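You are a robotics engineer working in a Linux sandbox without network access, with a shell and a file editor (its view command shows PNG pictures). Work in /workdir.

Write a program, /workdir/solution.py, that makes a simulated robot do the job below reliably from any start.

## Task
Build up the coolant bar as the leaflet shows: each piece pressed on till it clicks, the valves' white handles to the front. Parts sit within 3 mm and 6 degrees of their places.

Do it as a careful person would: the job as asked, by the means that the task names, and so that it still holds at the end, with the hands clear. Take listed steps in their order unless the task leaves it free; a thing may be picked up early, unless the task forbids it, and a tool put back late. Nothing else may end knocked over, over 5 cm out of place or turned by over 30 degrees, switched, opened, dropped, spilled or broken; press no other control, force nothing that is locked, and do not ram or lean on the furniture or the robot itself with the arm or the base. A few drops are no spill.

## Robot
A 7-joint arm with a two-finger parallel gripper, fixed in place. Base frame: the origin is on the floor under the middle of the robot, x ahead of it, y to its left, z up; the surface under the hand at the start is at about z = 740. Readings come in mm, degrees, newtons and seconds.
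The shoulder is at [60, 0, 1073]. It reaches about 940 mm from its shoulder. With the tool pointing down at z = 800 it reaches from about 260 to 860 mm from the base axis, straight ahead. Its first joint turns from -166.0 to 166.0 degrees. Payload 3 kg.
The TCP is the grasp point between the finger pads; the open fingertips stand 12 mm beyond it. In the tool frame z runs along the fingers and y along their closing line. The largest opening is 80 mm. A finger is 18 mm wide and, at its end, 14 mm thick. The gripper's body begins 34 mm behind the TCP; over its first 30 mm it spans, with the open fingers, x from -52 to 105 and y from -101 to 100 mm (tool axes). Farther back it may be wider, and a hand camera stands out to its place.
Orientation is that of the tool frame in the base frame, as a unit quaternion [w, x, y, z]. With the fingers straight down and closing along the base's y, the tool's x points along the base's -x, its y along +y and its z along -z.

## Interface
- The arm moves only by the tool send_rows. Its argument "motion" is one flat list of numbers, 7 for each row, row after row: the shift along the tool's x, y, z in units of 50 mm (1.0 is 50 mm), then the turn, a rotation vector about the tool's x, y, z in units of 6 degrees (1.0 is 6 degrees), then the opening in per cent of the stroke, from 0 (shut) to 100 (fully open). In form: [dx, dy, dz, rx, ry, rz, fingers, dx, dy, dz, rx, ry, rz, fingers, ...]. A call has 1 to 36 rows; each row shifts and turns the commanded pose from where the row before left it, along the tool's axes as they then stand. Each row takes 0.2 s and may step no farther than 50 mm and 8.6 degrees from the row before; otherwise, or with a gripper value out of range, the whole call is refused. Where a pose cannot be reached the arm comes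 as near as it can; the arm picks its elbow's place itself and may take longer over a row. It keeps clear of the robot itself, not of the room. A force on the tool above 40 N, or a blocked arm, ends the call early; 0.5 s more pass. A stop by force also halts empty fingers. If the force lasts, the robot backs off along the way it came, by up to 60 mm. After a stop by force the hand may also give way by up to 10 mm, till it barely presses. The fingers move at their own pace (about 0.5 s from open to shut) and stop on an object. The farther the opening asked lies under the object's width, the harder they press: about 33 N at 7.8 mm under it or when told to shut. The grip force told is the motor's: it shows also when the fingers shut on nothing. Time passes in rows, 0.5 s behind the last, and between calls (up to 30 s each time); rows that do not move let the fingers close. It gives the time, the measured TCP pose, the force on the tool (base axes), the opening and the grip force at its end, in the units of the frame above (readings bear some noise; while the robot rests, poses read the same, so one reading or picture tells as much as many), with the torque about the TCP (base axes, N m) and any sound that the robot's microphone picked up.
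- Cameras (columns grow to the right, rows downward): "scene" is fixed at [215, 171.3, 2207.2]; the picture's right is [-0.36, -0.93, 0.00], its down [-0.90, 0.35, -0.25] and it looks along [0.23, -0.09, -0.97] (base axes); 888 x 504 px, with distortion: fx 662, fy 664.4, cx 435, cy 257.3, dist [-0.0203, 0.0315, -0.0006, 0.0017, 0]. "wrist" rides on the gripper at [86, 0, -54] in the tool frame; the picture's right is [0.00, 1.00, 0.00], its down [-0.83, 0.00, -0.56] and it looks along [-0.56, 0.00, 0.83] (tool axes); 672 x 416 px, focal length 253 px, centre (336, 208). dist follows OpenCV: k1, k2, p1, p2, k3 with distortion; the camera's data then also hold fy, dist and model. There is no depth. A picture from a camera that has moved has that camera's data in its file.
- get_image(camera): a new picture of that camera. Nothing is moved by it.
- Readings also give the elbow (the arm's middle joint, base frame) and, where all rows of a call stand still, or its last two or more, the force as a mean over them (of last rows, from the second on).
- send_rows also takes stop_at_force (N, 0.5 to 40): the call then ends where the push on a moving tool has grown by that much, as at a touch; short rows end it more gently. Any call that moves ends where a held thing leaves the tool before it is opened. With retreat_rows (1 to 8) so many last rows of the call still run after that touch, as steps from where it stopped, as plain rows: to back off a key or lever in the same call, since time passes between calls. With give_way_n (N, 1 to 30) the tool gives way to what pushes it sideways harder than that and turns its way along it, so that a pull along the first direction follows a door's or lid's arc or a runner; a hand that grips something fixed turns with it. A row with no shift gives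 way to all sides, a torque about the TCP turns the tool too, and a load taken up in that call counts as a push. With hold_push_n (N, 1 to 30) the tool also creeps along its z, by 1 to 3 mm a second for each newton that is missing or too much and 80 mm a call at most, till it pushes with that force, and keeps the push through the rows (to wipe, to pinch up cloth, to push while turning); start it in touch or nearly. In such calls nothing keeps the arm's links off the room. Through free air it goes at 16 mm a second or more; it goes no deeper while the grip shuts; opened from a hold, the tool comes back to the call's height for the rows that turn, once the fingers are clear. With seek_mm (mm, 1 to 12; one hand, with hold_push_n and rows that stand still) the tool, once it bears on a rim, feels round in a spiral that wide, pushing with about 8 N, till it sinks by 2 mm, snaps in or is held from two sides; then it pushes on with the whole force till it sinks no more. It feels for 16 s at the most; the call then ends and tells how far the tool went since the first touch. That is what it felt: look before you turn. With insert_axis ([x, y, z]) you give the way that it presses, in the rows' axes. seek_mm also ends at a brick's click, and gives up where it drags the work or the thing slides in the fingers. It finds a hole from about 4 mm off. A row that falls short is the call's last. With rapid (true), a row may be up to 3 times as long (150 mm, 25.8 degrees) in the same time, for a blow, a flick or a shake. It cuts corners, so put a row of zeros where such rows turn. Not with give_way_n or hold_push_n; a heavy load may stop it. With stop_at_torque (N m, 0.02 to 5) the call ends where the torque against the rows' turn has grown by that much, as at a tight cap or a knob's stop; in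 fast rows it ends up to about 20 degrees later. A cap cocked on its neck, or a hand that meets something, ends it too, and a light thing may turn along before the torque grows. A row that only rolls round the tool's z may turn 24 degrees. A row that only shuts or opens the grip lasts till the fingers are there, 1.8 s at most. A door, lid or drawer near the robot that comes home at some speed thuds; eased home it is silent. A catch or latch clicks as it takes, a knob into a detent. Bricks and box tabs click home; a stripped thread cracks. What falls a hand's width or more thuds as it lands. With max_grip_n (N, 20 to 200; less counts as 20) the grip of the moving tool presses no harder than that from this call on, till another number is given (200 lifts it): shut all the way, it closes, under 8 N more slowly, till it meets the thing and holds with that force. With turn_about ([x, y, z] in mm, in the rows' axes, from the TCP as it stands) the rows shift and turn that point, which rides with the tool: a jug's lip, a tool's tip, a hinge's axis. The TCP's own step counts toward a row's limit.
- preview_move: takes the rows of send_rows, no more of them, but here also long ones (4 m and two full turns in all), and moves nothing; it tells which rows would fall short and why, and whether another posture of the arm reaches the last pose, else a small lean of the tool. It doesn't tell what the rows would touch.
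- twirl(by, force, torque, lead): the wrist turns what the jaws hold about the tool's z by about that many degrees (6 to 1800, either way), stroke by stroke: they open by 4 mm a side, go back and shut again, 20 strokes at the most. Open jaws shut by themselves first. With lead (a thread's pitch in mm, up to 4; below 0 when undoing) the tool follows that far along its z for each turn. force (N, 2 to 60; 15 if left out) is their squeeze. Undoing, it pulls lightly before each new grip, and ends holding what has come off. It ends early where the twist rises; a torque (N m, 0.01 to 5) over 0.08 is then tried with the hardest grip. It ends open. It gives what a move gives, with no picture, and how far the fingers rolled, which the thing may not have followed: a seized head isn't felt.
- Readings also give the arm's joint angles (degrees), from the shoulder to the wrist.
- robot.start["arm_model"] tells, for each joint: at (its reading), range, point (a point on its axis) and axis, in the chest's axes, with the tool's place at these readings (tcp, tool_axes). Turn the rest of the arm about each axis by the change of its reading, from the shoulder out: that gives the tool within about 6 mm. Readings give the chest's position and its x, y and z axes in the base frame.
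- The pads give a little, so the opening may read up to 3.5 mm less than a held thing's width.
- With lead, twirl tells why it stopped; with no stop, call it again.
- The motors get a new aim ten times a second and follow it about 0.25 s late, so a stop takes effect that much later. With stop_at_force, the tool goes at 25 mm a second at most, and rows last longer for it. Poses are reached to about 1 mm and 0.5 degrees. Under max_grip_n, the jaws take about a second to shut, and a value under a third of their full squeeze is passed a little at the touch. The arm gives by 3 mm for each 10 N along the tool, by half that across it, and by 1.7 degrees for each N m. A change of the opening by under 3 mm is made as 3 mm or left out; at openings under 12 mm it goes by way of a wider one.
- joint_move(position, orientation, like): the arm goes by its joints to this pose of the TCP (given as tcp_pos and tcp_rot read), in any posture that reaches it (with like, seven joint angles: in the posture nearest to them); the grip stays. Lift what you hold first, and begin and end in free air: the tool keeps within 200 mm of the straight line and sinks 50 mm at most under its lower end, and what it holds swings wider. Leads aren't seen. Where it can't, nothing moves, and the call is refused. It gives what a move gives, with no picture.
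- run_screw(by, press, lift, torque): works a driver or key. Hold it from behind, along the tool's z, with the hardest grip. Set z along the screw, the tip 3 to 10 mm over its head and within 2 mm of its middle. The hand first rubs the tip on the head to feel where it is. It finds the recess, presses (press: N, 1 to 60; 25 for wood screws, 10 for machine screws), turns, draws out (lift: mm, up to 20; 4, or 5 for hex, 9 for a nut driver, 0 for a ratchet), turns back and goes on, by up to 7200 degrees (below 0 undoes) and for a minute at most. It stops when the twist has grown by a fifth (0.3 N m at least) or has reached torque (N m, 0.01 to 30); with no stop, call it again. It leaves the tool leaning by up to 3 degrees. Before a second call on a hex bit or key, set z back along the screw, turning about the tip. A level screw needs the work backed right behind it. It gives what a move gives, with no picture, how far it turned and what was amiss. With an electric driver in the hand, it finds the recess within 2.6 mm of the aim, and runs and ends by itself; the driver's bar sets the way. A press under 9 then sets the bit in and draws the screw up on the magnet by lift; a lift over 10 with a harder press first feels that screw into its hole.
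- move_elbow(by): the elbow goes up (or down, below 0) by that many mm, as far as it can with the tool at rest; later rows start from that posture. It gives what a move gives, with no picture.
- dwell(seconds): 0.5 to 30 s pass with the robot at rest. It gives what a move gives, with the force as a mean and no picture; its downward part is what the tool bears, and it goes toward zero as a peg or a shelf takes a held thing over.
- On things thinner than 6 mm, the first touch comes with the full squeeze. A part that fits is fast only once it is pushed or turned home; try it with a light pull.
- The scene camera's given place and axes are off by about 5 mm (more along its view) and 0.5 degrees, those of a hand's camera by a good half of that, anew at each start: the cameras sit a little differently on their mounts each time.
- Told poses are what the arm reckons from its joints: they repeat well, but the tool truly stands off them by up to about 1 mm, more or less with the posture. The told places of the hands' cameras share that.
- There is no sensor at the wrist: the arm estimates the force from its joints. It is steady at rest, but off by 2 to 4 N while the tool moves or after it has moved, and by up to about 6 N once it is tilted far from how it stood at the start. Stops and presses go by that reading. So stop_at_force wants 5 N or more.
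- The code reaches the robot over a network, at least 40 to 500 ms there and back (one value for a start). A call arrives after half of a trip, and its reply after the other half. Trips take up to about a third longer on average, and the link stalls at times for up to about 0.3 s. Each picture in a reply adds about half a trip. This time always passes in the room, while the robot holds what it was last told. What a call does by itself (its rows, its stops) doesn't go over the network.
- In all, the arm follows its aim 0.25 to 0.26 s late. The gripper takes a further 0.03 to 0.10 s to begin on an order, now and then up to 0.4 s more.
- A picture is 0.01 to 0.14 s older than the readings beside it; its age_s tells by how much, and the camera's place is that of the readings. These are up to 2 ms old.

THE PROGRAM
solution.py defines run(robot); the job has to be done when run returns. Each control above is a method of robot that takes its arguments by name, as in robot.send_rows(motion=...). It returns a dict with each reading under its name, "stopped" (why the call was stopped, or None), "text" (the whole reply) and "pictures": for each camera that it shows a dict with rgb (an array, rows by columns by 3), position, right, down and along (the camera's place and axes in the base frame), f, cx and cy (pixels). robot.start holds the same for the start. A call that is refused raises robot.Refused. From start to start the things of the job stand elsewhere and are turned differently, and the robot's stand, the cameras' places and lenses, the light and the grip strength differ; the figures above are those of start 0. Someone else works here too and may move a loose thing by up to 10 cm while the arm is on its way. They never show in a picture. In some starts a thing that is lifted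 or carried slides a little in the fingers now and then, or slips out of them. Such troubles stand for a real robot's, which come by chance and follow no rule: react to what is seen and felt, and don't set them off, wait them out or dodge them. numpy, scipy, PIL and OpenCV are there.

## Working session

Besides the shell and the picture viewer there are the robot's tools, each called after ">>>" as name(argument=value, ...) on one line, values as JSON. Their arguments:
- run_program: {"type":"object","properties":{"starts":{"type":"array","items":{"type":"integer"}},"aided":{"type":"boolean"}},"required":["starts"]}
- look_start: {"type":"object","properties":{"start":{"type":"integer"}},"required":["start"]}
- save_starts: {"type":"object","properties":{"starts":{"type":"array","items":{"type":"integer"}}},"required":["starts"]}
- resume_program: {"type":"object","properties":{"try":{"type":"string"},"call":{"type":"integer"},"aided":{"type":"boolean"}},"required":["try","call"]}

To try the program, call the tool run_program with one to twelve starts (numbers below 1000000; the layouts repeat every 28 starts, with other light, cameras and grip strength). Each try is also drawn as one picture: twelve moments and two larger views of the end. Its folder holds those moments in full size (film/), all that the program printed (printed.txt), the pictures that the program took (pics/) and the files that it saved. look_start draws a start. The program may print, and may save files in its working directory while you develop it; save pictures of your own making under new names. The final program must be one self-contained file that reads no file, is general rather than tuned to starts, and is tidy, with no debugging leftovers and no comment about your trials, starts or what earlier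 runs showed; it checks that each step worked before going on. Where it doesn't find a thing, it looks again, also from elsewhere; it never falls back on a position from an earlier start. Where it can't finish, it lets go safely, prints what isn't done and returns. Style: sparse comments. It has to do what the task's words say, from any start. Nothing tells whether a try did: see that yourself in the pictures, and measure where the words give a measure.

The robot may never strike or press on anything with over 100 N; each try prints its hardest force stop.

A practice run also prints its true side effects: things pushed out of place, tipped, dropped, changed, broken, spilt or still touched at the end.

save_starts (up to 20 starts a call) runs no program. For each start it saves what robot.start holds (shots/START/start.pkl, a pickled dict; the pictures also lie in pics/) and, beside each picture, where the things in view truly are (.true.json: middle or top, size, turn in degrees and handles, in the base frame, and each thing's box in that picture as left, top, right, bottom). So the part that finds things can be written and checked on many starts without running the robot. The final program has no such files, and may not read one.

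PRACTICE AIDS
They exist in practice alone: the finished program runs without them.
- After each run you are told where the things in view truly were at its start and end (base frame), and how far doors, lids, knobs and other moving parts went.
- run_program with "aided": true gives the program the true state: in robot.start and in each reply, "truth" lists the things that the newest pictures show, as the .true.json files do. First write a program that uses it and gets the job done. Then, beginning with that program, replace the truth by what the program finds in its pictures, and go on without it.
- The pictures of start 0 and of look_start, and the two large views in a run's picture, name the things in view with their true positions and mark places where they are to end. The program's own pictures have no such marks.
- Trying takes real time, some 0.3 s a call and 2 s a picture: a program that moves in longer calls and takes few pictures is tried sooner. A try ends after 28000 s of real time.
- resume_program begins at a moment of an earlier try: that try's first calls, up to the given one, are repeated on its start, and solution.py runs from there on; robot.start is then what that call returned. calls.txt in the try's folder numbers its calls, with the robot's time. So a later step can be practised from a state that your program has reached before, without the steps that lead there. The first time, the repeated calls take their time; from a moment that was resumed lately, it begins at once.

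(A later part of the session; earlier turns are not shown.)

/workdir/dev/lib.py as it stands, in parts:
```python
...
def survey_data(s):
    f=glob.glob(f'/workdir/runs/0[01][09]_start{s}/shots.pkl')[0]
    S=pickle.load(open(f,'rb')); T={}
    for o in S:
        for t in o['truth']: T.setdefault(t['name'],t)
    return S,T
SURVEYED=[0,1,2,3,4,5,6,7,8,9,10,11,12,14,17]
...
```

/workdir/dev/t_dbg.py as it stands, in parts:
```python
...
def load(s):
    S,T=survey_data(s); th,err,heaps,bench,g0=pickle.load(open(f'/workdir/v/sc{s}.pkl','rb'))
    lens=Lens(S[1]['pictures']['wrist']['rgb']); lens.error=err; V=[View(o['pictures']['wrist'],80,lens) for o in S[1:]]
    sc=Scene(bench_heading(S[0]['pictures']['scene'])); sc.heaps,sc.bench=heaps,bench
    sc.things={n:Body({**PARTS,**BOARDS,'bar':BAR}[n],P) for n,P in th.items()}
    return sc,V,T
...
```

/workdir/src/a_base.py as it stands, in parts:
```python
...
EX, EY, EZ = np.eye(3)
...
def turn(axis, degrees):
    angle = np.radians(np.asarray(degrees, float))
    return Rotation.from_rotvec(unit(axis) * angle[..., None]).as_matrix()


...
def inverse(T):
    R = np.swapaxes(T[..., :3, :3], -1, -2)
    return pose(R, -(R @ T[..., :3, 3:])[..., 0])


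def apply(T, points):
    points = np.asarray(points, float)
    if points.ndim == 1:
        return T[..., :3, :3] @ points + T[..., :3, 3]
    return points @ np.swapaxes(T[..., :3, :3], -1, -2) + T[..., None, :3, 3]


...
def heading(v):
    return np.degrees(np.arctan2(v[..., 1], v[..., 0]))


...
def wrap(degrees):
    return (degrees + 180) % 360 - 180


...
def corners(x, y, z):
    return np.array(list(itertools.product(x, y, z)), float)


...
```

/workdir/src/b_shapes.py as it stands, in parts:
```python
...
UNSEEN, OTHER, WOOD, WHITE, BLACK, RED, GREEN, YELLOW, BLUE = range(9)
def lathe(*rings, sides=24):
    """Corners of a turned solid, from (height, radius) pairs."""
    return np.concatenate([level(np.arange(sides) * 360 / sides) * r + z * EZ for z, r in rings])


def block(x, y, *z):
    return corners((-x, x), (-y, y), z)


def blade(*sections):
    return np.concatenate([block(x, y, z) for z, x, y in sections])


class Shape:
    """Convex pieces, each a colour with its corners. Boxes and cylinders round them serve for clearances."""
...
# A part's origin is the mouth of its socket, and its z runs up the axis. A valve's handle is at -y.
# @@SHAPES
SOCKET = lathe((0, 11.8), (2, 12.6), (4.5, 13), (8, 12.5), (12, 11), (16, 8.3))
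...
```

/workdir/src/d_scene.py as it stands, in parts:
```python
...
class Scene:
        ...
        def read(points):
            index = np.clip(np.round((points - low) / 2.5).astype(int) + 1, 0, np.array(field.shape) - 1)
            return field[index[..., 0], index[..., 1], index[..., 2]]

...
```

```bash
cd /workdir; cat dev/e2.py; cat dev/x_base.py | head -150; cat dev/mont.py; cat dev/crop.py
```

```text
import pickle
def reading(o):
    w, x, y, z = o["tcp_rot"]
    return pose(Rotation.from_quat([x, y, z, w]).as_matrix(), o["tcp_pos"])
MOUNT = pose(np.array([[0, 1, 0], [-0.8267, 0, -0.5627], [-0.5627, 0, 0.8267]]).T, (86, 0, -54))
def toolR(az, tilt, roll):
    return turn(EZ, az) @ turn(EY, -tilt) @ np.diag([-1., 1, -1]) @ turn(EZ, roll)
def run(robot):
    rest = np.array([0, 0, 0, 110, 0, 70, -45])
    T = {t['name']: t for t in robot.start['truth']}
    c = np.mean([t['centre'] for n, t in T.items() if 'valve' in n and 'board' not in n], 0)[:2] / 2 + np.array(T['long jointed pipe']['centre'][:2]) / 2
    h = heading(c); H = turn(EZ, h)
    shots = [dict(robot.start, name='start')]
    o = robot.start
    plan = [('n0', (430, 0, 1130), toolR(0, 0, 0)), ('nl', (430, 330, 1130), toolR(15, 0, 0)), ('nr', (430, -330, 1130), toolR(-15, 0, 0)),
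            ('fr', (720, -340, 1170), toolR(-10, 34, 180)), ('f0', (720, 0, 1170), toolR(0, 34, 180)), ('fl', (720, 340, 1170), toolR(10, 34, 180))]
    for name, p, R in plan:
        P = pose(H @ R, H @ (np.array(p) - R @ MOUNT[:3, 3]))
        Q = postures(P)
        if not len(Q):
            print(name, 'no ik'); continue
        rest[0] = heading(P[:3, 3])
        cost = (((Q - rest) / (JOINT_HIGH - JOINT_LOW) * 2) ** 4).sum(1) + 0.1 * (((Q - rest) / 100) ** 2).sum(1)
        q = Q[cost.argmin()]
        x, y, z, w = Rotation.from_matrix(P[:3, :3]).as_quat()
        o = robot.joint_move(position=P[:3, 3].tolist(), orientation=[w, x, y, z], like=q.tolist())
        if o['stopped']: print(name, o['stopped'])
        s = robot.get_image(camera='wrist')
        shots.append(dict(o, pictures=s['pictures'], truth=s['truth'], name=name))
    pickle.dump(shots, open('shots.pkl', 'wb'))
import numpy as np, pickle, time, os
from scipy.spatial.transform import Rotation as Rot
def q2R(q): return Rot.from_quat([q[1],q[2],q[3],q[0]]).as_matrix()
def R2q(R):
    q=Rot.from_matrix(R).as_quat(); return [float(q[3]),float(q[0]),float(q[1]),float(q[2])]
def unit(v): v=np.asarray(v,float); return v/np.linalg.norm(v)
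def tool(az,tilt,roll=0):
    # tool leaning outward along azimuth az, camera toward the robot at roll 0
    R=np.array([[-1,0,0],[0,1,0],[0,0,-1.]])
    return Rot.from_euler('z',az,degrees=True).as_matrix()@Rot.from_euler('y',-tilt,degrees=True).as_matrix()@R@Rot.from_euler('z',roll,degrees=True).as_matrix()
class A:
    def __init__(s,robot):
        s.r=robot; s.last=robot.start; s.p=np.array(s.last['tcp_pos']); s.R=q2R(s.last['tcp_rot']); s.g=100; s.shots=[]
    def rows(s,p,R,step=40,g=None):
        g=s.g if g is None else g
        rv=Rot.from_matrix(s.R.T@R).as_rotvec(); d=np.asarray(p,float)-s.p
        n=int(max(1,np.ceil(np.linalg.norm(d)/step),np.ceil(np.degrees(np.linalg.norm(rv))/8)))
        out=[];Rc=s.R
        for i in range(n):
            out.append(list(Rc.T@d/n/50)+list(np.degrees(rv)/n/6)+[g]); Rc=Rc@Rot.from_rotvec(rv/n).as_matrix()
        return out
    def send(s,rows,**k):
        for i in range(0,len(rows),36):
            s.last=s.r.send_rows(motion=[float(x) for r in rows[i:i+36] for x in r],**k)
        return s.last
    def sync(s): s.p=np.array(s.last['tcp_pos']); s.R=q2R(s.last['tcp_rot'])
    def go(s,p,R=None,step=40,g=None,**k):
        R=s.R if R is None else R
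        if g is not None: s.g=g
        o=s.send(s.rows(p,R,step),**k); s.p=np.array(p,float); s.R=R
        e=np.array(o['tcp_pos'])-s.p; er=np.degrees(Rot.from_matrix(R.T@q2R(o['tcp_rot'])).as_rotvec())
        print('go',np.round(p,1),'err',e.round(1),er.round(2),'stopped',o['stopped'],'F',o['force'],'w',o['width'],list(o.get('pictures',{})), 't',o['time'])
        if o['stopped'] or np.linalg.norm(e)>5: print(o['text']); s.sync()
        return o
    def grip(s,g):
        s.g=g; o=s.send([[0]*6+[g]]*3); print('grip',o['width'],o['grasp_force'],o['force']); return o
    def shot(s,name,cam='wrist'):
        o=s.r.get_image(camera=cam); o=dict(o); o['name']=name; s.shots.append(o)
        pickle.dump(s.shots,open('shots.pkl','wb')); return o
    def look(s,name,t,d,R):
        ax=R@np.array([-0.5627,0,0.8267]); p=np.asarray(t,float)-ax*d-R@np.array([86,0,-54.])
        s.go(p,R); return s.shot(name)
import sys,pickle,cv2,numpy as np
S=pickle.load(open(sys.argv[1]+'/shots.pkl','rb'))
names=sys.argv[2].split(','); cols=int(sys.argv[3]); z=float(sys.argv[4]); rot=len(sys.argv)>5
D={s['name']:s for s in S}
ims=[]
for n in names:
    im=list(D[n]['pictures'].values())[0]['rgb'][:,:,::-1]
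    if rot: im=im[::-1,::-1]
    im=cv2.resize(im,(int(672*z),int(416*z)),interpolation=cv2.INTER_CUBIC); cv2.putText(im,n,(5,20),0,.7,(0,255,255),2); ims.append(im)
while len(ims)%cols: ims.append(ims[0]*0)
cv2.imwrite('v/m.png',np.vstack([np.hstack(ims[i:i+cols]) for i in range(0,len(ims),cols)]))
import sys,pickle,cv2,numpy as np
# crop.py run:name:cx:cy:half ...
ims=[];C={}
for a in sys.argv[2:]:
    r,n,x,y,h=a.split(':');x,y,h=int(x),int(y),int(h)
    if r not in C: C[r]={s['name']:s for s in pickle.load(open(f'runs/{r}/shots.pkl','rb'))}
    im=list(C[r][n]['pictures'].values())[0]['rgb'][:,:,::-1]
    im=cv2.getRectSubPix(np.ascontiguousarray(im),(2*h,2*h),(x,y))[::-1,::-1]
    im=(255*(im/255.)**0.75).astype(np.uint8)
    ims.append(cv2.resize(im,(480,480),interpolation=cv2.INTER_CUBIC))
c=int(sys.argv[1])
while len(ims)%c: ims.append(ims[0]*0)
cv2.imwrite('v/m.png',np.vstack([np.hstack(ims[i:i+c]) for i in range(0,len(ims),c)]))
```

View /workdir/start0/pics/000_scene.png

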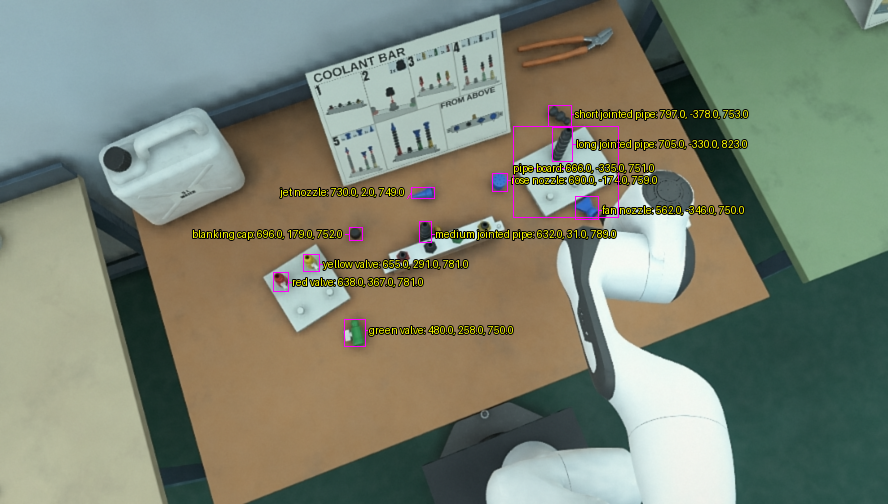

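```bash
cd /workdir; python3 - <<'E'
import re
s=open('src/b_shapes.py').read()
a=s.index('# @@SHAPES'); b=s.index('# @@END')+len('# @@END\n')
new='''SOCKET = lathe((0, 11.8), (2, 12.3), (5, 12.55), (8.5, 12.65), (12, 11.8), (15.7, 7.5))
BALL = lathe(*[(z, np.sqrt(9.3 ** 2 - z ** 2)) for z in (-7, -4.5, -2, 0, 2, 4.5, 6.6)])
SEAT = 5.2
PITCH = 21.5


def pipe(links):
    rises = [EZ * PITCH * i for i in range(links + 1)]
    pieces = [V + rise for rise in rises[:-1] for V in (SOCKET, lathe((15, 7.1), (22, 7.1)))]
    return Shape([(BLACK, V) for V in pieces + [BALL + rises[-1] + EZ * SEAT]])


def valve(colour):
    body = [SOCKET, lathe((8, 11.2), (38, 11.2), (39, 10.6)), lathe((36, 7.1), (44, 7.1)), BALL + EZ * (44.8 + SEAT)]
    handle = [corners((-3.1, 3.1), (-28.4, -16.5), (16.5, 38.8)), corners((-4.3, 4.3), (-16.5, -11), (23.3, 31.9))]
    return Shape([(colour, V) for V in body] + [(WHITE, V) for V in handle])


def nozzle(*pieces):
    return Shape([(BLUE, V) for V in (SOCKET,) + pieces])


PARTS = {
    "cap": Shape([(BLACK, SOCKET), (BLACK, lathe((10, 10.1), (22.7, 10.1), (23.7, 9)))]),
    "red valve": valve(RED), "green valve": valve(GREEN), "yellow valve": valve(YELLOW),
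    "long pipe": pipe(6), "medium pipe": pipe(4), "short pipe": pipe(2),
    "jet": nozzle(lathe((14, 9.4), (32, 5.8)), lathe((32, 5.8), (50, 2.2))),
    "fan": nozzle(blade((14, 8.9, 3.7), (30, 15.4, 4)), blade((30, 15.4, 4), (46, 21.9, 4.2))),
    "rose": nozzle(lathe((14, 7.1), (23.1, 10.8)), lathe((23.1, 10.8), (29.4, 16.7), (37.8, 16.7))),
}

# The bar's origin is on the bench under its middle; x runs to the right and y to the back.
PORTS = {RED: -97.5, BLACK: -32.5, GREEN: 32.5, YELLOW: 97.5}
PORT_HEIGHT = 50.5
NUT = lathe((39.8, 15), (45.5, 15), sides=6) @ turn(EZ, 30)
BAR = Shape([(OTHER, block(123, 19, 0, 40)), (OTHER, block(141, 13, 0, 6)),
             (OTHER, corners((-9, 9), (19, 46), (11, 29)))]
            + [(colour, NUT + EX * x) for colour, x in PORTS.items()]
            + [(BLACK, V + EX * x) for x in PORTS.values()
               for V in (BALL + EZ * (PORT_HEIGHT + SEAT), lathe((46, 7.1), (50, 7.1)))])


def board(half, columns):
    pegs = [lathe((12, 8), (23, 8)) + (x, y, 0) for x in columns for y in (-40, 40)]
    return Shape([(WHITE, V) for V in [block(half, 74.8, 0, 12)] + pegs])


BOARDS = {"pipe board": board(99.8, (-65, 0, 65)), "valve board": board(69.8, (-38, 38))}
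'''
open('src/b_shapes.py','w').write(s[:a]+new+s[b:])
E
cat > dev/t_list.py <<'E'
exec(open('/workdir/dev/lib.py').read())
import json
for s in SURVEYED:
    S,T=survey_data(s)
    th=pickle.load(open(f'/workdir/v/sc{s}.pkl','rb'))[0]; B=th['bar']
    print(s,'bar r %.0f az %.0f yawrel %.0f'%(np.hypot(*B[:2,3]),heading(B[:3,3]),wrap(heading(B[:3,1])-heading(B[:3,3]))),end=' | ')
    for n,t in T.items():
        p=apply(inverse(B),np.array(t['centre']))
        print(f"{n[:3]}{'B' if 'board' in n else ''} {p[0]:.0f},{p[1]:.0f},{p[2]:.0f} t{t['tilt']:.0f} r{np.hypot(*t['centre'][:2]):.0f};",end=' ')
    print()
E
OMP_NUM_THREADS=1 python3 dev/t_list.py; ls shots | head -40
```

```text
0 bar r 594 az -0 yawrel -0 | bla -180,101,12 t0 r719; red -368,43,41 t0 r736; gre -258,-115,10 t93 r545; yel -292,60,41 t0 r717; lon 329,111,83 t0 r778; sho 377,204,13 t91 r882; med -32,37,49 t0 r633; jet -3,136,9 t105 r730; fan 345,-32,10 t104 r660; ros 173,96,19 t0 r712; pipB 334,72,11 t0 r746; valB -324,20,11 t0 r695; wat 469,371,8 t1 r1073; lea 44,312,133 t0 r907; coo -502,349,134 t0 r1069; 
1 bar r 598 az 5 yawrel -5 | bla -412,67,13 t0 r809; red -338,68,26 t93 r770; gre -237,-19,42 t0 r645; yel -246,60,42 t0 r720; lon 311,60,84 t0 r705; sho 176,-79,14 t90 r531; med -93,78,14 t90 r689; jet 447,-43,10 t105 r679; fan -58,-57,11 t104 r550; ros 323,145,20 t0 r789; pipB 311,20,12 t0 r668; valB -280,22,12 t0 r701; wat 471,369,9 t1 r1052; lea -54,302,134 t0 r904; coo -500,349,135 t0 r1093; 
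2 bar r 647 az 50 yawrel -5 | bla -323,-88,12 t0 r671; red -346,142,41 t0 r881; gre -307,-6,15 t112 r733; yel -273,115,41 t0 r826; lon 298,18,83 t0 r707; sho 178,58,13 t90 r714; med 175,-49,13 t90 r609; jet 472,68,9 t105 r828; fan 358,136,10 t104 r839; ros 260,-128,15 t82 r557; valB -322,98,11 t0 r831; pipB 300,-22,11 t0 r671; lea 82,245,133 t0 r890; coo -499,350,134 t0 r1137; 
3 bar r 698 az 49 yawrel -4 | bla -36,80,11 t0 r781; red -252,57,40 t0 r812; gre -231,-97,9 t93 r662; yel -82,65,9 t93 r772; lon 332,70,82 t0 r816; sho 367,165,12 t90 r917; med 87,88,12 t90 r785; jet 320,164,8 t105 r901; fan 416,-109,9 t104 r691; ros 218,-109,18 t0 r610; valB -216,23,10 t0 r767; lea -85,263,132 t0 r968; pipB 330,30,10 t0 r778; 
4 bar r 695 az 45 yawrel -0 | bla -381,113,13 t0 r894; red -263,72,42 t0 r811; gre -270,-123,11 t93 r633; yel -185,77,42 t0 r795; lon 364,68,84 t0 r846; sho 200,131,14 t90 r850; med 102,-80,14 t90 r624; jet 338,-106,10 t105 r679; fan 44,-46,11 t104 r651; ros 162,27,20 t180 r741; pipB 357,29,12 t0 r808; valB -222,43,12 t0 r771; lea -79,278,134 t0 r977; 
5 bar r 654 az 36 yawrel 9 | bla -15,-46,13 t0 r606; red -327,88,22 t93 r769; gre -241,-102,11 t93 r562; yel -181,108,11 t93 r758; lon 331,39,84 t0 r809; sho 174,67,14 t90 r764; med 438,-94,14 t90 r770; jet 314,154,10 t105 r900; fan 240,127,11 t104 r844; ros 107,-117,20 t0 r567; valB -313,25,12 t0 r704; pipB 324,-0,12 t0 r772; lea -22,284,134 t0 r933; coo -500,348,135 t0 r1072; 
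6 bar r 597 az -50 yawrel 5 | bla -200,115,12 t0 r725; red -279,66,25 t94 r699; gre -256,-130,10 t93 r508; yel -200,56,41 t0 r668; lon 277,-26,83 t0 r656; sho 304,-168,13 t90 r554; med -28,-107,13 t90 r488; jet 160,-67,9 t104 r568; fan 35,52,10 t104 r653; ros 166,17,19 t0 r649; pipB 278,-66,11 t0 r622; valB -246,34,11 t0 r659; lea 75,309,133 t0 r912; coo -501,349,134 t0 r1046; 
7 bar r 710 az 57 yawrel -12 | bla -102,78,11 t0 r813; red -346,-72,40 t0 r796; gre -247,-116,40 t0 r701; yel -275,-41,40 t0 r779; lon 356,93,82 t0 r814; sho 484,10,12 t90 r780; med 160,63,12 t90 r757; jet 195,156,8 t105 r851; fan 296,-129,9 t104 r584; ros 475,129,14 t82 r886; valB -299,-87,10 t0 r755; pipB 355,53,10 t0 r775; lea -13,298,132 t0 r1006; 
8 bar r 696 az 41 yawrel 4 | bla -389,103,10 t0 r866; red -312,96,22 t94 r832; gre -240,-104,8 t93 r619; yel -274,60,39 t0 r787; lon 342,113,81 t0 r897; sho 336,58,23 t90 r845; med 175,-81,11 t90 r653; jet 68,53,7 t105 r756; fan 35,-86,8 t104 r614; ros 397,-29,14 t82 r802; valB -321,43,9 t0 r785; pipB 343,72,9 t0 r861; lea -18,300,131 t0 r994; coo -501,351,132 t0 r1138; 
9 bar r 746 az -4 yawrel 4 | bla -360,136,11 t0 r933; red -211,-50,40 t0 r713; gre -203,-181,20 t94 r584; yel -152,-109,24 t94 r643; lon 292,15,82 t0 r832; sho 436,53,12 t90 r933; med 154,-52,12 t90 r721; jet 191,94,8 t105 r872; fan 70,59,9 t104 r812; ros 390,-183,18 t180 r712; valB -200,-99,10 t0 r662; pipB 295,-25,10 t0 r797; lea -35,286,132 t0 r1030; 
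10 bar r 646 az 45 yawrel -0 | bla -404,62,13 t0 r815; red -295,-47,26 t94 r668; gre -211,-113,42 t0 r573; yel -212,-33,42 t0 r648; lon 311,59,84 t0 r770; sho 189,-72,14 t90 r604; med 176,-28,18 t101 r642; jet 443,81,10 t105 r851; fan 439,7,11 t104 r787; ros 325,-86,20 t0 r648; valB -250,-67,12 t0 r630; lea -131,228,134 t0 r883; pipB 310,19,12 t0 r733; coo -500,349,135 t0 r1113; 
11 bar r 745 az 45 yawrel -0 | bla -183,-97,11 t0 r674; red -323,71,40 t0 r878; gre -304,-64,16 t109 r746; yel -249,48,40 t0 r831; lon 309,-28,82 t0 r780; sho 314,-168,12 t90 r656; med -21,57,12 t90 r802; jet 187,-40,13 t86 r729; fan 434,25,9 t104 r883; ros 473,-126,18 t180 r778; valB -297,29,10 t0 r830; pipB 308,-68,10 t0 r743; lea -108,267,132 t0 r1018; 
12 bar r 703 az 37 yawrel 8 | bla -171,-2,11 t0 r697; red -358,-4,20 t93 r738; gre -364,-147,9 t93 r609; yel -266,-40,40 t0 r677; lon 337,98,82 t0 r907; sho 214,-120,12 t90 r657; med 286,53,24 t90 r843; jet -59,44,8 t104 r742; fan -72,-108,9 t104 r588; ros 164,-103,18 t0 r650; valB -316,-46,10 t0 r685; pipB 338,59,10 t0 r873; lea -26,288,132 t0 r987; coo -501,349,133 t0 r1119; 
14 bar r 702 az 37 yawrel 8 | bla -220,-8,24 t0 r697; red -337,6,41 t0 r740; gre -198,-66,14 t109 r636; yel -268,44,41 t0 r757; lon 304,33,83 t0 r832; sho 136,131,13 t90 r859; med 182,-93,13 t90 r665; jet 8,77,9 t105 r779; fan 210,-64,12 t93 r703; ros 74,-98,19 t0 r622; valB -289,-4,11 t0 r716; pipB 321,-3,11 t0 r810; lea -49,291,133 t0 r987; coo -500,351,134 t0 r1119; 
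17 bar r 646 az 41 yawrel 4 | bla -84,-39,11 t0 r606; red -344,80,40 t0 r782; gre -288,-14,40 t0 r674; yel -267,64,40 t0 r740; lon 281,84,82 t0 r800; sho 316,-111,12 t90 r647; med 423,100,16 t101 r882; jet -0,110,8 t105 r756; fan 93,-81,9 t104 r581; ros 208,-87,18 t0 r613; valB -313,41,10 t0 r734; pipB 290,45,10 t0 r768; lea 19,291,132 t0 r937; coo -501,350,133 t0 r1092; 
0
1
10
11
12
13
14
15
16
17
2
3
4
5
6
7
8
9
```

```bash
cd /workdir; cat dev/x_more.py | head -70; wc runs/007_start0/printed.txt; grep -v '^go' runs/007_start0/printed.txt | cut -c1-150 | sed -n 1,110p
```

```text
def frame(t):
    return t
class B(A):
    def settle(s,p,n=2):
        for i in range(n):
            e=np.array(p)-s.last['tcp_pos']
            if np.linalg.norm(e)<0.35: break
            t=s.p+e; s.send(s.rows(t,s.R)); s.p=t
        print('  settled',(np.array(s.last['tcp_pos'])-p).round(1))
    def truth(s,n,name,cam='wrist'):
        o=s.shot(name,cam); T=[t for t in o['truth'] if t['name'] in n]
        for t in T: print('   TRUTH',name,t['name'],t['centre'],'yaw',t['yaw'],'tilt',t['tilt'])
        return T[0] if T else None
    def press(s,p,fmax=32,step=2.0,maxn=22):
        f0=np.array(s.last['force'])
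        for i in range(maxn):
            e=np.array(p)-s.last['tcp_pos']; t=s.p+[0.7*e[0],0.7*e[1],-step]
            o=s.send(s.rows(t,s.R,step=1)); s.p=t
            h=[l for l in o['text'].split('\n') if l.startswith('heard')]
            print('  ',(np.array(o['tcp_pos'])-p).round(1),o['force'],o['ft_torque'],o['width'],h)
            if o['stopped']: s.sync(); print(o['stopped']); return False
            if h:
                print(o.keys()); return True
            if o['force'][2]>fmax: return False
    def unload(s,p):
        t=s.p.copy(); t[2]=s.last['tcp_pos'][2]; s.send(s.rows(t,s.R,step=3)); s.p=t
        s.settle([p[0],p[1],s.last['tcp_pos'][2]]); print('  unloaded',s.last['force'])
  219  3080 16464 runs/007_start0/printed.txt
  settled [0.2 0.2 0.5]
   TRUTH red valve_pre red valve [638.0, 367.0, 781.0] yaw -77.0 tilt 0
grip 21.8 33.1 [0.1, -0.2, -0.3]
   TRUTH red valve_grip red valve [637.0, 368.0, 781.0] yaw -77.0 tilt 1
   TRUTH red valve_lift red valve [636.0, 369.0, 916.0] yaw -77.0 tilt 1
  settled [-0.5  0.5 -0.5]
   TRUTH red valve_above red valve [591.0, 90.0, 837.0] yaw -20.0 tilt 1
   [0.3 0.4 7.2] [0.9, 1.1, 3.0] [-0.22, -0.1, 0.18] 21.8 []
   [0.8 0.2 6.5] [2.8, 0.1, 4.4] [-0.22, -0.11, 0.3] 21.8 []
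   [0.7 0.  5.2] [3.0, 1.8, 6.4] [-0.07, -0.04, 0.17] 21.8 []
   [0.6 0.  5. ] [4.1, 1.2, 8.8] [-0.12, -0.06, 0.19] 21.8 []
   [0.5 0.2 4.4] [2.7, 1.1, 13.2] [-0.12, -0.04, 0.17] 21.8 []
   [0.6 0.2 3.5] [4.2, 0.5, 14.4] [-0.22, -0.08, 0.14] 21.8 []
   [0.5 0.1 2.8] [3.0, 2.2, 18.9] [-0.23, -0.15, 0.1] 21.8 []
   [0.5 0.1 2.4] [1.6, 1.8, 21.4] [-0.15, -0.16, 0.11] 21.8 []
   [ 0.4  0.  -0.8] [4.9, 1.2, 18.6] [-0.1, -0.14, 0.12] 21.8 ['heard: snap']
dict_keys(['stopped', 'text', 'time', 'tcp_pos', 'tcp_rot', 'force', 'ft_torque', 'width', 'grasp_force', 'joint angles', 'elbow', "joints allow a tur
  settled [ 0.2 -0.1  0. ]
  unloaded [12.6, 2.4, -1.9]
   TRUTH snap red valve [592.0, 90.0, 819.0] yaw -20.0 tilt 1
[0.01, -0.3, 0.15]
[-0.03, -0.12, 0.21]
[0.03, -0.18, 0.19]
[-0.11, -0.26, 0.29]
[0.02, -0.04, 0.18]
[-0.07, -0.17, 0.15]
[-0.03, -0.12, 0.29]
  settled [-0.8 -0.1  0.1]
   TRUTH twisted red valve [585.0, 97.0, 819.0] yaw -90.0 tilt 4
grip 44.0 0.1 [-0.1, 0.3, -0.3]
   TRUTH red valve_done red valve [585.0, 97.0, 819.0] yaw -90.0 tilt 4
  settled [-0.3  0.4  0.8]
   TRUTH yellow valve_pre yellow valve [655.0, 292.0, 781.0] yaw -65.0 tilt 0
grip 21.8 33.2 [-0.8, 0.8, 0.6]
   TRUTH yellow valve_grip yellow valve [655.0, 292.0, 781.0] yaw -65.0 tilt 0
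   TRUTH yellow valve_lift yellow valve [654.0, 293.0, 914.0] yaw -65.0 tilt 0
  settled [-0.3 -0.2 -0.2]
   TRUTH yellow valve_above yellow valve [586.0, -98.0, 837.0] yaw -90.0 tilt 0
   [0.1 0.1 6.7] [-1.0, 0.4, 2.1] [-0.05, 0.01, 0.05] 21.8 []
   [ 0.2 -0.1  6. ] [-1.3, 1.1, 4.4] [-0.08, 0.04, 0.06] 21.8 []
  settled [ 0.2 -0.1  0. ]
  unloaded [-1.1, 1.3, 4.1]
grip 44.0 0.1 [-0.1, 0.2, 0.8]
   TRUTH loose yellow valve [582.0, -97.0, 825.0] yaw -90.0 tilt 11
grip 22.0 33.3 [-0.2, -0.1, 0.8]
   TRUTH again yellow valve [582.0, -97.0, 825.0] yaw -90.0 tilt 11
   [0.1 0.4 4.5] [-0.3, 0.9, 4.3] [0.01, 0.15, 0.13] 22.0 []
   [0.2 0.3 3.8] [-1.2, 0.8, 6.8] [0.02, 0.19, 0.11] 22.0 []
   [0.3 0.2 3.4] [-1.9, 2.8, 10.5] [0.09, 0.24, 0.12] 22.0 []
   [0.3 0.  2.2] [-3.1, 3.3, 13.5] [0.02, 0.26, 0.13] 22.0 []
   [0.2 0.1 1.8] [-0.9, 2.6, 15.8] [0.03, 0.32, 0.14] 22.0 []
   [0.4 0.1 1.4] [-2.7, 2.2, 19.2] [0.12, 0.31, 0.18] 22.0 []
   [ 0.7  0.1 -1.3] [-3.9, 2.5, 18.8] [0.11, 0.12, 0.12] 22.0 ['heard: snap']
dict_keys(['stopped', 'text', 'time', 'tcp_pos', 'tcp_rot', 'force', 'ft_torque', 'width', 'grasp_force', 'joint angles', 'elbow', "joints allow a tur
  settled [0.6 0.1 0.1]
  unloaded [3.2, 0.5, 4.7]
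grip 44.0 0.1 [-1.5, 0.1, 1.4]
   TRUTH yellow valve_done yellow valve [583.0, -97.0, 818.0] yaw -90.0 tilt 10
  settled [ 0.4 -0.4  0.5]
   TRUTH medium jointed pipe_pre medium jointed pipe [632.0, 31.0, 789.0] yaw 129.0 tilt 0
grip 24.6 33.1 [-0.8, 1.0, 0.1]
   TRUTH medium jointed pipe_grip medium jointed pipe [632.0, 31.0, 789.0] yaw 129.0 tilt 0
   TRUTH medium jointed pipe_lift medium jointed pipe [631.0, 32.0, 956.0] yaw 129.0 tilt 0
  settled [ 0.   0.  -0.3]
   TRUTH medium jointed pipe_above medium jointed pipe [595.0, -98.0, 903.0] yaw 129.0 tilt 0
   [ 1.1  0.  12. ] [-0.3, 0.6, 15.4] [0.0, 0.13, 0.14] 24.9 []
   [ 0.3  0.5 10.1] [1.4, -0.5, 12.4] [0.1, 0.25, 0.19] 24.9 []
   [-0.3  0.5  4.1] [0.3, -0.2, 7.6] [0.03, 0.13, 0.07] 24.8 []
   [-1.9 -0.2 -1.5] [-2.0, 0.7, 1.7] [0.01, 0.07, 0.21] 24.8 []
   [-0.9 -0.5 -2.1] [-2.5, -0.1, 6.0] [0.12, 0.01, 0.24] 24.8 []
   [ 0.5  0.  -2.1] [-2.7, 0.6, 8.1] [0.02, 0.11, 0.18] 24.8 []
   [ 1.   0.  -2.2] [-2.2, 0.3, 11.5] [0.01, 0.1, 0.18] 24.8 []
   [ 1.2  0.  -2.3] [-1.1, -0.2, 13.5] [-0.01, 0.09, 0.18] 24.8 []
   [ 1.  -0.2 -2.5] [0.5, 1.0, 17.3] [-0.01, 0.19, 0.2] 24.8 []
   [ 1.  -0.3 -2.8] [0.1, 0.6, 20.7] [-0.03, 0.21, 0.28] 24.8 []
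   [ 0.8  0.  -3.6] [0.7, 0.5, 24.9] [-0.22, 0.17, 0.19] 24.8 []
   [ 0.5  0.  -4. ] [1.4, 0.5, 28.0] [-0.11, 0.07, 0.13] 24.8 []
   [ 0.9  0.2 -4.7] [2.4, 0.4, 29.8] [-0.1, 0.12, 0.15] 24.8 []
   [ 1.1 -0.1 -5.6] [2.5, 0.5, 31.8] [0.12, 0.14, -0.09] 24.6 []
   [ 0.6  0.1 -7.6] [4.5, 0.4, 32.7] [-0.07, 0.23, -0.07] 24.6 []
  settled [-0.3 -0.1  0.1]
  unloaded [-2.3, 0.7, 7.7]
grip 43.8 0.2 [-1.6, 2.1, 0.6]
   TRUTH medium jointed pipe_done yellow valve [575.0, -98.0, 813.0] yaw -90.0 tilt 32
   TRUTH medium jointed pipe_done medium jointed pipe [589.0, -98.0, 882.0] yaw 122.0 tilt 22
  settled [-0.2  0.1  0.8]
   TRUTH long jointed pipe_pre long jointed pipe [705.0, -330.0, 823.0] yaw -82.0 tilt 0
grip 24.9 33.2 [0.1, 1.3, -1.2]
   TRUTH long jointed pipe_grip long jointed pipe [705.0, -330.0, 823.0] yaw -82.0 tilt 0
   TRUTH long jointed pipe_lift long jointed pipe [705.0, -329.0, 1043.0] yaw -82.0 tilt 0
  settled [ 0.1 -0.2 -0.1]
   TRUTH long jointed pipe_above long jointed pipe [595.0, 97.0, 924.0] yaw -82.0 tilt 0
   [-0.4  0.2  4.3] [-0.1, 1.3, 0.6] [-0.05, -0.03, 0.09] 24.8 []
   [-0.7  0.2  3.1] [-0.4, 1.2, 3.6] [-0.06, -0.01, 0.11] 24.8 []
   [-0.1  0.3  2.4] [-0.3, 1.2, 5.7] [-0.09, 0.02, 0.13] 24.8 []
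   [0.5 0.2 1.3] [-1.5, 1.6, 6.9] [-0.22, 0.02, 0.15] 24.8 []
   [0.9 0.4 1.1] [-0.5, 1.8, 10.5] [-0.27, -0.02, 0.15] 24.8 []
   [ 0.8 -0.2  1. ] [0.0, 1.8, 13.7] [-0.11, -0.07, 0.16] 24.8 []
   [ 0.6 -0.1  0.8] [0.4, 0.7, 18.1] [0.03, -0.16, 0.15] 24.8 []
   [ 0.6  0.4 -0.2] [0.3, 0.3, 18.8] [0.01, -0.1, 0.15] 24.8 ['heard: snap']
dict_keys(['stopped', 'text', 'time', 'tcp_pos', 'tcp_rot', 'force', 'ft_torque', 'width', 'grasp_force', 'joint angles', 'elbow', "joints allow a tur
  settled [-0.1  0.1  0. ]
  unloaded [-1.3, 0.8, 6.7]
grip 43.8 0.0 [-0.1, 1.2, 0.2]
   TRUTH long jointed pipe_done red valve [587.0, 97.0, 819.0] yaw -89.0 tilt 0
   TRUTH long jointed pipe_done long jointed pipe [594.0, 98.0, 906.0] yaw -81.0 tilt 0
  settled [ 0.2 -0.2  0.8]
   TRUTH rose nozzle_pre rose nozzle [690.0, -174.0, 759.0] yaw 39.0 tilt 0
grip 32.3 32.9 [-0.4, -0.1, -0.8]
   TRUTH rose nozzle_grip rose nozzle [690.0, -174.0, 759.0] yaw 39.0 tilt 0
```

```bash
cd /workdir; (OMP_NUM_THREADS=1 python3 dev/t_find.py 0 1 2 3 4 5 6 7 > v/a.txt 2>&1 &) ; OMP_NUM_THREADS=1 python3 dev/t_find.py 8 9 10 11 12 14 17 > v/b.txt 2>&1; sleep 25; cat v/a.txt v/b.txt | cut -c1-330; python3 - <<'E'
import json,glob
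for s in range(18):
    f=glob.glob(f'/workdir/shots/{s}/**/*scene*.true.json',recursive=True)[0]
    T=json.load(open(f)); T=T if isinstance(T,list) else list(T.values())[0]
    print(s,[(t['name'][:5],t.get('centre',t.get('middle'))[2]) for t in T if 'board' in t['name'] or 'long' in t['name']],end='; ')
E
```

```text
0 1+9+1s share 0.90 eye [-1.9 -0.9 -0.7] [-15.   1. -12.] mean [-0.2 -0.8 -0.7] sd [0.6 0.8 0.9] long pipe [-0.4 -1.5 -2.1] t0 y0; short pipe [ 0.  -2.2 -1.6] t-0 y0; fan [-1.7 -1.4 -1.5] t1 y0
1 1+13+1s share 0.87 eye [-1.6  1.5 -3.5] [ 17. -21.   1.] mean [ 0.7  0.7 -1. ] sd [0.5 1.1 1.2] cap [ 0.6  1.7 -2.6] t168 y0; yellow valve [ 1.4  2.1 -1.5] t0 y0; long pipe [ 0.7 -0.7 -2.5] t0 y0; valve board [1.5 2.2 1.7] t0 y0
2 2+11+1s share 0.87 eye [-0.7  1.2  0. ] [ 1. 19.  8.] mean [ 0.2  1.5 -0.3] sd [1.9 3.7 0.7] green valve [ 6.1 13.8  1.3] t2 y0
3 2+12+1s share 0.92 eye [-0.6 -3.1 -0.5] [-24.   6.  11.] mean [ 0.5  1.  -0.1] sd [0.7 0.6 0.5] 
4 1+13+1s share 0.88 eye [ 0.8 -1.1 -3.5] [-23.  18.   3.] mean [ 0.2 -0.2 -0.6] sd [0.4 0.7 0.9] cap [ 0.2  0.3 -1.3] t71 y0
5 1+10+1s share 0.89 eye [-3.5 -0.3 -1.1] [ -1.   1. -25.] mean [ 1.5 -0.7 -0.7] sd [1.8 3.1 0.9] red valve [  7.1 -10.5  -2.2] t1 y0; jet [ 2.5  0.  -1.1] t2 y0; fan [ 1. -1.  1.] t-6 y0
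6 1+10+1s share 0.84 eye [-2.5 -2.9 -2.7] [  7. -22.  17.] mean [-1.7  0.6 -0.8] sd [2.8 1.7 0.8] fan [-10.8   6.   -1.4] t-13 y0
7 1+8+0s share 0.90 eye [ 3.1 -0.5  3.4] [ 12.  14. -16.] mean [-1.   0.6 -0.6] sd [0.8 0.6 0.7] 
8 1+10+1s share 0.90 eye [-0.9 -2.8  2.1] [-14.  17. -37.] mean [ 0.1 -1.2 -0.3] sd [0.5 0.5 0.7] cap [ 0.9 -1.1 -0.6] t73 y0
9 1+12+1s share 0.86 eye [ 1.9 -1.2  2.6] [ -1.   9. -12.] mean [-0.7  0.9 -0. ] sd [0.5 0.5 0.8] red valve [-0.8  1.6 -1.8] t1 y-2
10 2+11+1s share 0.85 eye [0.1 1.1 2.5] [-12.  19.   4.] mean [ 1.3  1.  -0.3] sd [3.8 1.6 0.9] green valve [13.5  6.3 -1.3] t1 y153; fan [1.  0.1 1.2] t-5 y0
11 1+12+1s share 0.89 eye [3.2 2.  5.7] [ 2.  9. -3.] mean [-0.4 -0.1 -0.1] sd [0.4 0.4 0.8] fan [-1.1  0.3  1.8] t-7 y0
12 2+11+1s share 0.87 eye [-1.2 -0.6  0.2] [ 2. 12.  1.] mean [ 2.4 -0.2 -0.7] sd [4.  1.4 0.9] red valve [15.6 -4.5 -0.1] t2 y0; yellow valve [ 1.4  0.3 -2.1] t1 y0; medium pipe [ 2.4  0.2 -0.9] t-0 y0
14 1+11+1s share 0.89 eye [-0.3 -2.1 -2.3] [-3.  5. 17.] mean [-0.5 -0.2 -0.6] sd [0.6 0.4 1. ] cap [-1.9 -0.4 -3.3] t89 y0
17 1+8+0s share 0.91 eye [-0.2  3.7  3.4] [  2. -22.   1.] mean [-0.1 -0.4 -0.2] sd [0.4 0.8 0.7] Traceback (most recent call last):
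  File "<stdin>", line 5, in <module>
TypeError: 'float' object is not iterable
```

```bash
cd /workdir; cat > /tmp/a.py <<'E'
exec(open('/workdir/dev/lib.py').read())
for s in SURVEYED:
    S,T=survey_data(s); print(s,[t['centre'][2] for n,t in T.items() if 'board' in n or 'long' in n or 'cap' in n],end='; ')
E
python3 /tmp/a.py; OMP_NUM_THREADS=1 python3 dev/t_dbg.py 2:green_valve 5:red_valve 10:green_valve 12:red_valve 6:fan 4:cap | cut -c1-200
```

```text
0 [752.0, 823.0, 751.0, 751.0]; 1 [752.0, 823.0, 751.0, 751.0]; 2 [752.0, 823.0, 751.0, 751.0]; 3 [752.0, 823.0, 751.0, 751.0]; 4 [752.0, 823.0, 751.0, 751.0]; 5 [752.0, 823.0, 751.0, 751.0]; 6 [752.0, 823.0, 751.0, 751.0]; 7 [752.0, 823.0, 751.0, 751.0]; 8 [752.0, 823.0, 751.0, 751.0]; 9 [752.0, 823.0, 751.0, 751.0]; 10 [752.0, 823.0, 751.0, 751.0]; 11 [752.0, 823.0, 751.0, 751.0]; 12 [752.0, 823.0, 751.0, 751.0]; 14 [764.0, 823.0, 751.0, 751.0]; 17 [752.0, 823.0, 751.0, 751.0]; 2:green_valve [(99, array([6. , 5.6]))]
   green valve [ 5.8  7.5 -3.3] [1.9 7.1 2.4] [-7.7  4.9 -4. ] share 0.69 [1675.   40.]
   green valve [ 5.8  7.5 -3.3] [6.  5.8 1.3] [ 7.7 -4.9  4.1] share 0.45 [1539.  166.]
   green valve [13.8 -0.5 13.3] [14.7 -0.1 20.1] [ 1.5 -1.   9.8] share 0.30 [1088.  379.]
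   green valve [13.8 -4.5  8.7] [16.1 -2.2  9.5] [ 7.9 -5.5  2.7] share 0.36 [1432.  389.]
5:red_valve [(144, array([-0.9, -7.4]))]
   red valve [ 2.7 -5.7  2.7] [ 4.3 -5.1  2.2] [ 8.7  5.  -0.6] share 0.72 [1928.   84.]
   red valve [-1.3 -5.7  2.7] [ 2.5 -5.3  0.9] [-9.1 -3.8  1.6] share 0.44 [1773.  222.]
   red valve [ -9.3 -13.7   7.3] [ -8.8 -14.6  16.1] [ 0.6 -1.2  9.9] share 0.27 [1086.  510.]
   red valve [ 2.7 -9.7  2.7] [ 3.1 -5.4  1.5] [-7.7 -6.4  0.1] share 0.48 [1760.  284.]
10:green_valve [(59, array([8.5, 3.5]))]
   green valve [ 6.2  3.8 -0.7] [ 6.   4.6 -0.7] [-0.1 -0.2 10. ] share 0.70 [874. 169.]
12:red_valve [(117, array([ 7.2, -6.3]))]
   red valve [ 8.3 -2.9  2.7] [ 8.6 -2.2  2.1] [ 3.3  9.4 -0.8] share 0.83 [1896.  103.]
   red valve [ 8.3 -6.9  2.7] [ 7.3 -3.7  0.4] [-2.1 -9.8  0.4] share 0.48 [1759.  270.]
   red valve [  4.3 -18.9   7.3] [  2.1 -18.4   3.3] [ 0.3 -0.3 10. ] share 0.24 [1020.  543.]
6:fan [(105, array([-2.2,  1.2])), (11, array([-139.5,  -71.3]))]
   fan [-0.2 -0.8 -0.4] [-1.1 -0.6  0.1] [-9.6 -0.7 -2.7] share 0.60 [2540.   80.]
   fan [-12.2   3.2  -0.4] [-10.9   6.   -1. ] [ 3.6 -9.3 -0.2] share 0.47 [2311.   76.]
   fan [-0.2  3.2 -0.4] [0.8 1.  3.5] [ 9.7  2.  -1.1] share 0.29 [2323.  390.]
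   fan [-0.2 -4.8 -0.4] [ 0.6 -7.9 -2.9] [-7.8 -4.8 -4. ] share 0.47 [2102.  299.]
4:cap [(85, array([ 680. , -752.5])), (61, array([ 201.6, -408.8])), (47, array([ 502.9, -552.1])), (29, array([ 0.9, -2. ])), (15, array([-223.3,  116.1])), (6, array([-336.7,   11.9]))]
   cap [ 2.  -2.8  0.6] [ 0.4 -0.3 -1.1] [-5.1  8.   3.1] share 0.69 [707. 296.]
   cap [2.  1.2 0.6] [ 0.7  0.6 -2.1] [0.6 9.4 3.3] share 0.70 [694. 302.]
   cap [2.  1.2 0.6] [ 0.5 -0.5 -3.8] [-7.6 -6.4 -1.3] share 0.57 [659. 296.]
   cap [ 2.  -2.8  0.6] [ 2.7 -1.3 -1.6] [ 9.3  3.3 -1.5] share 0.46 [674. 310.]
```

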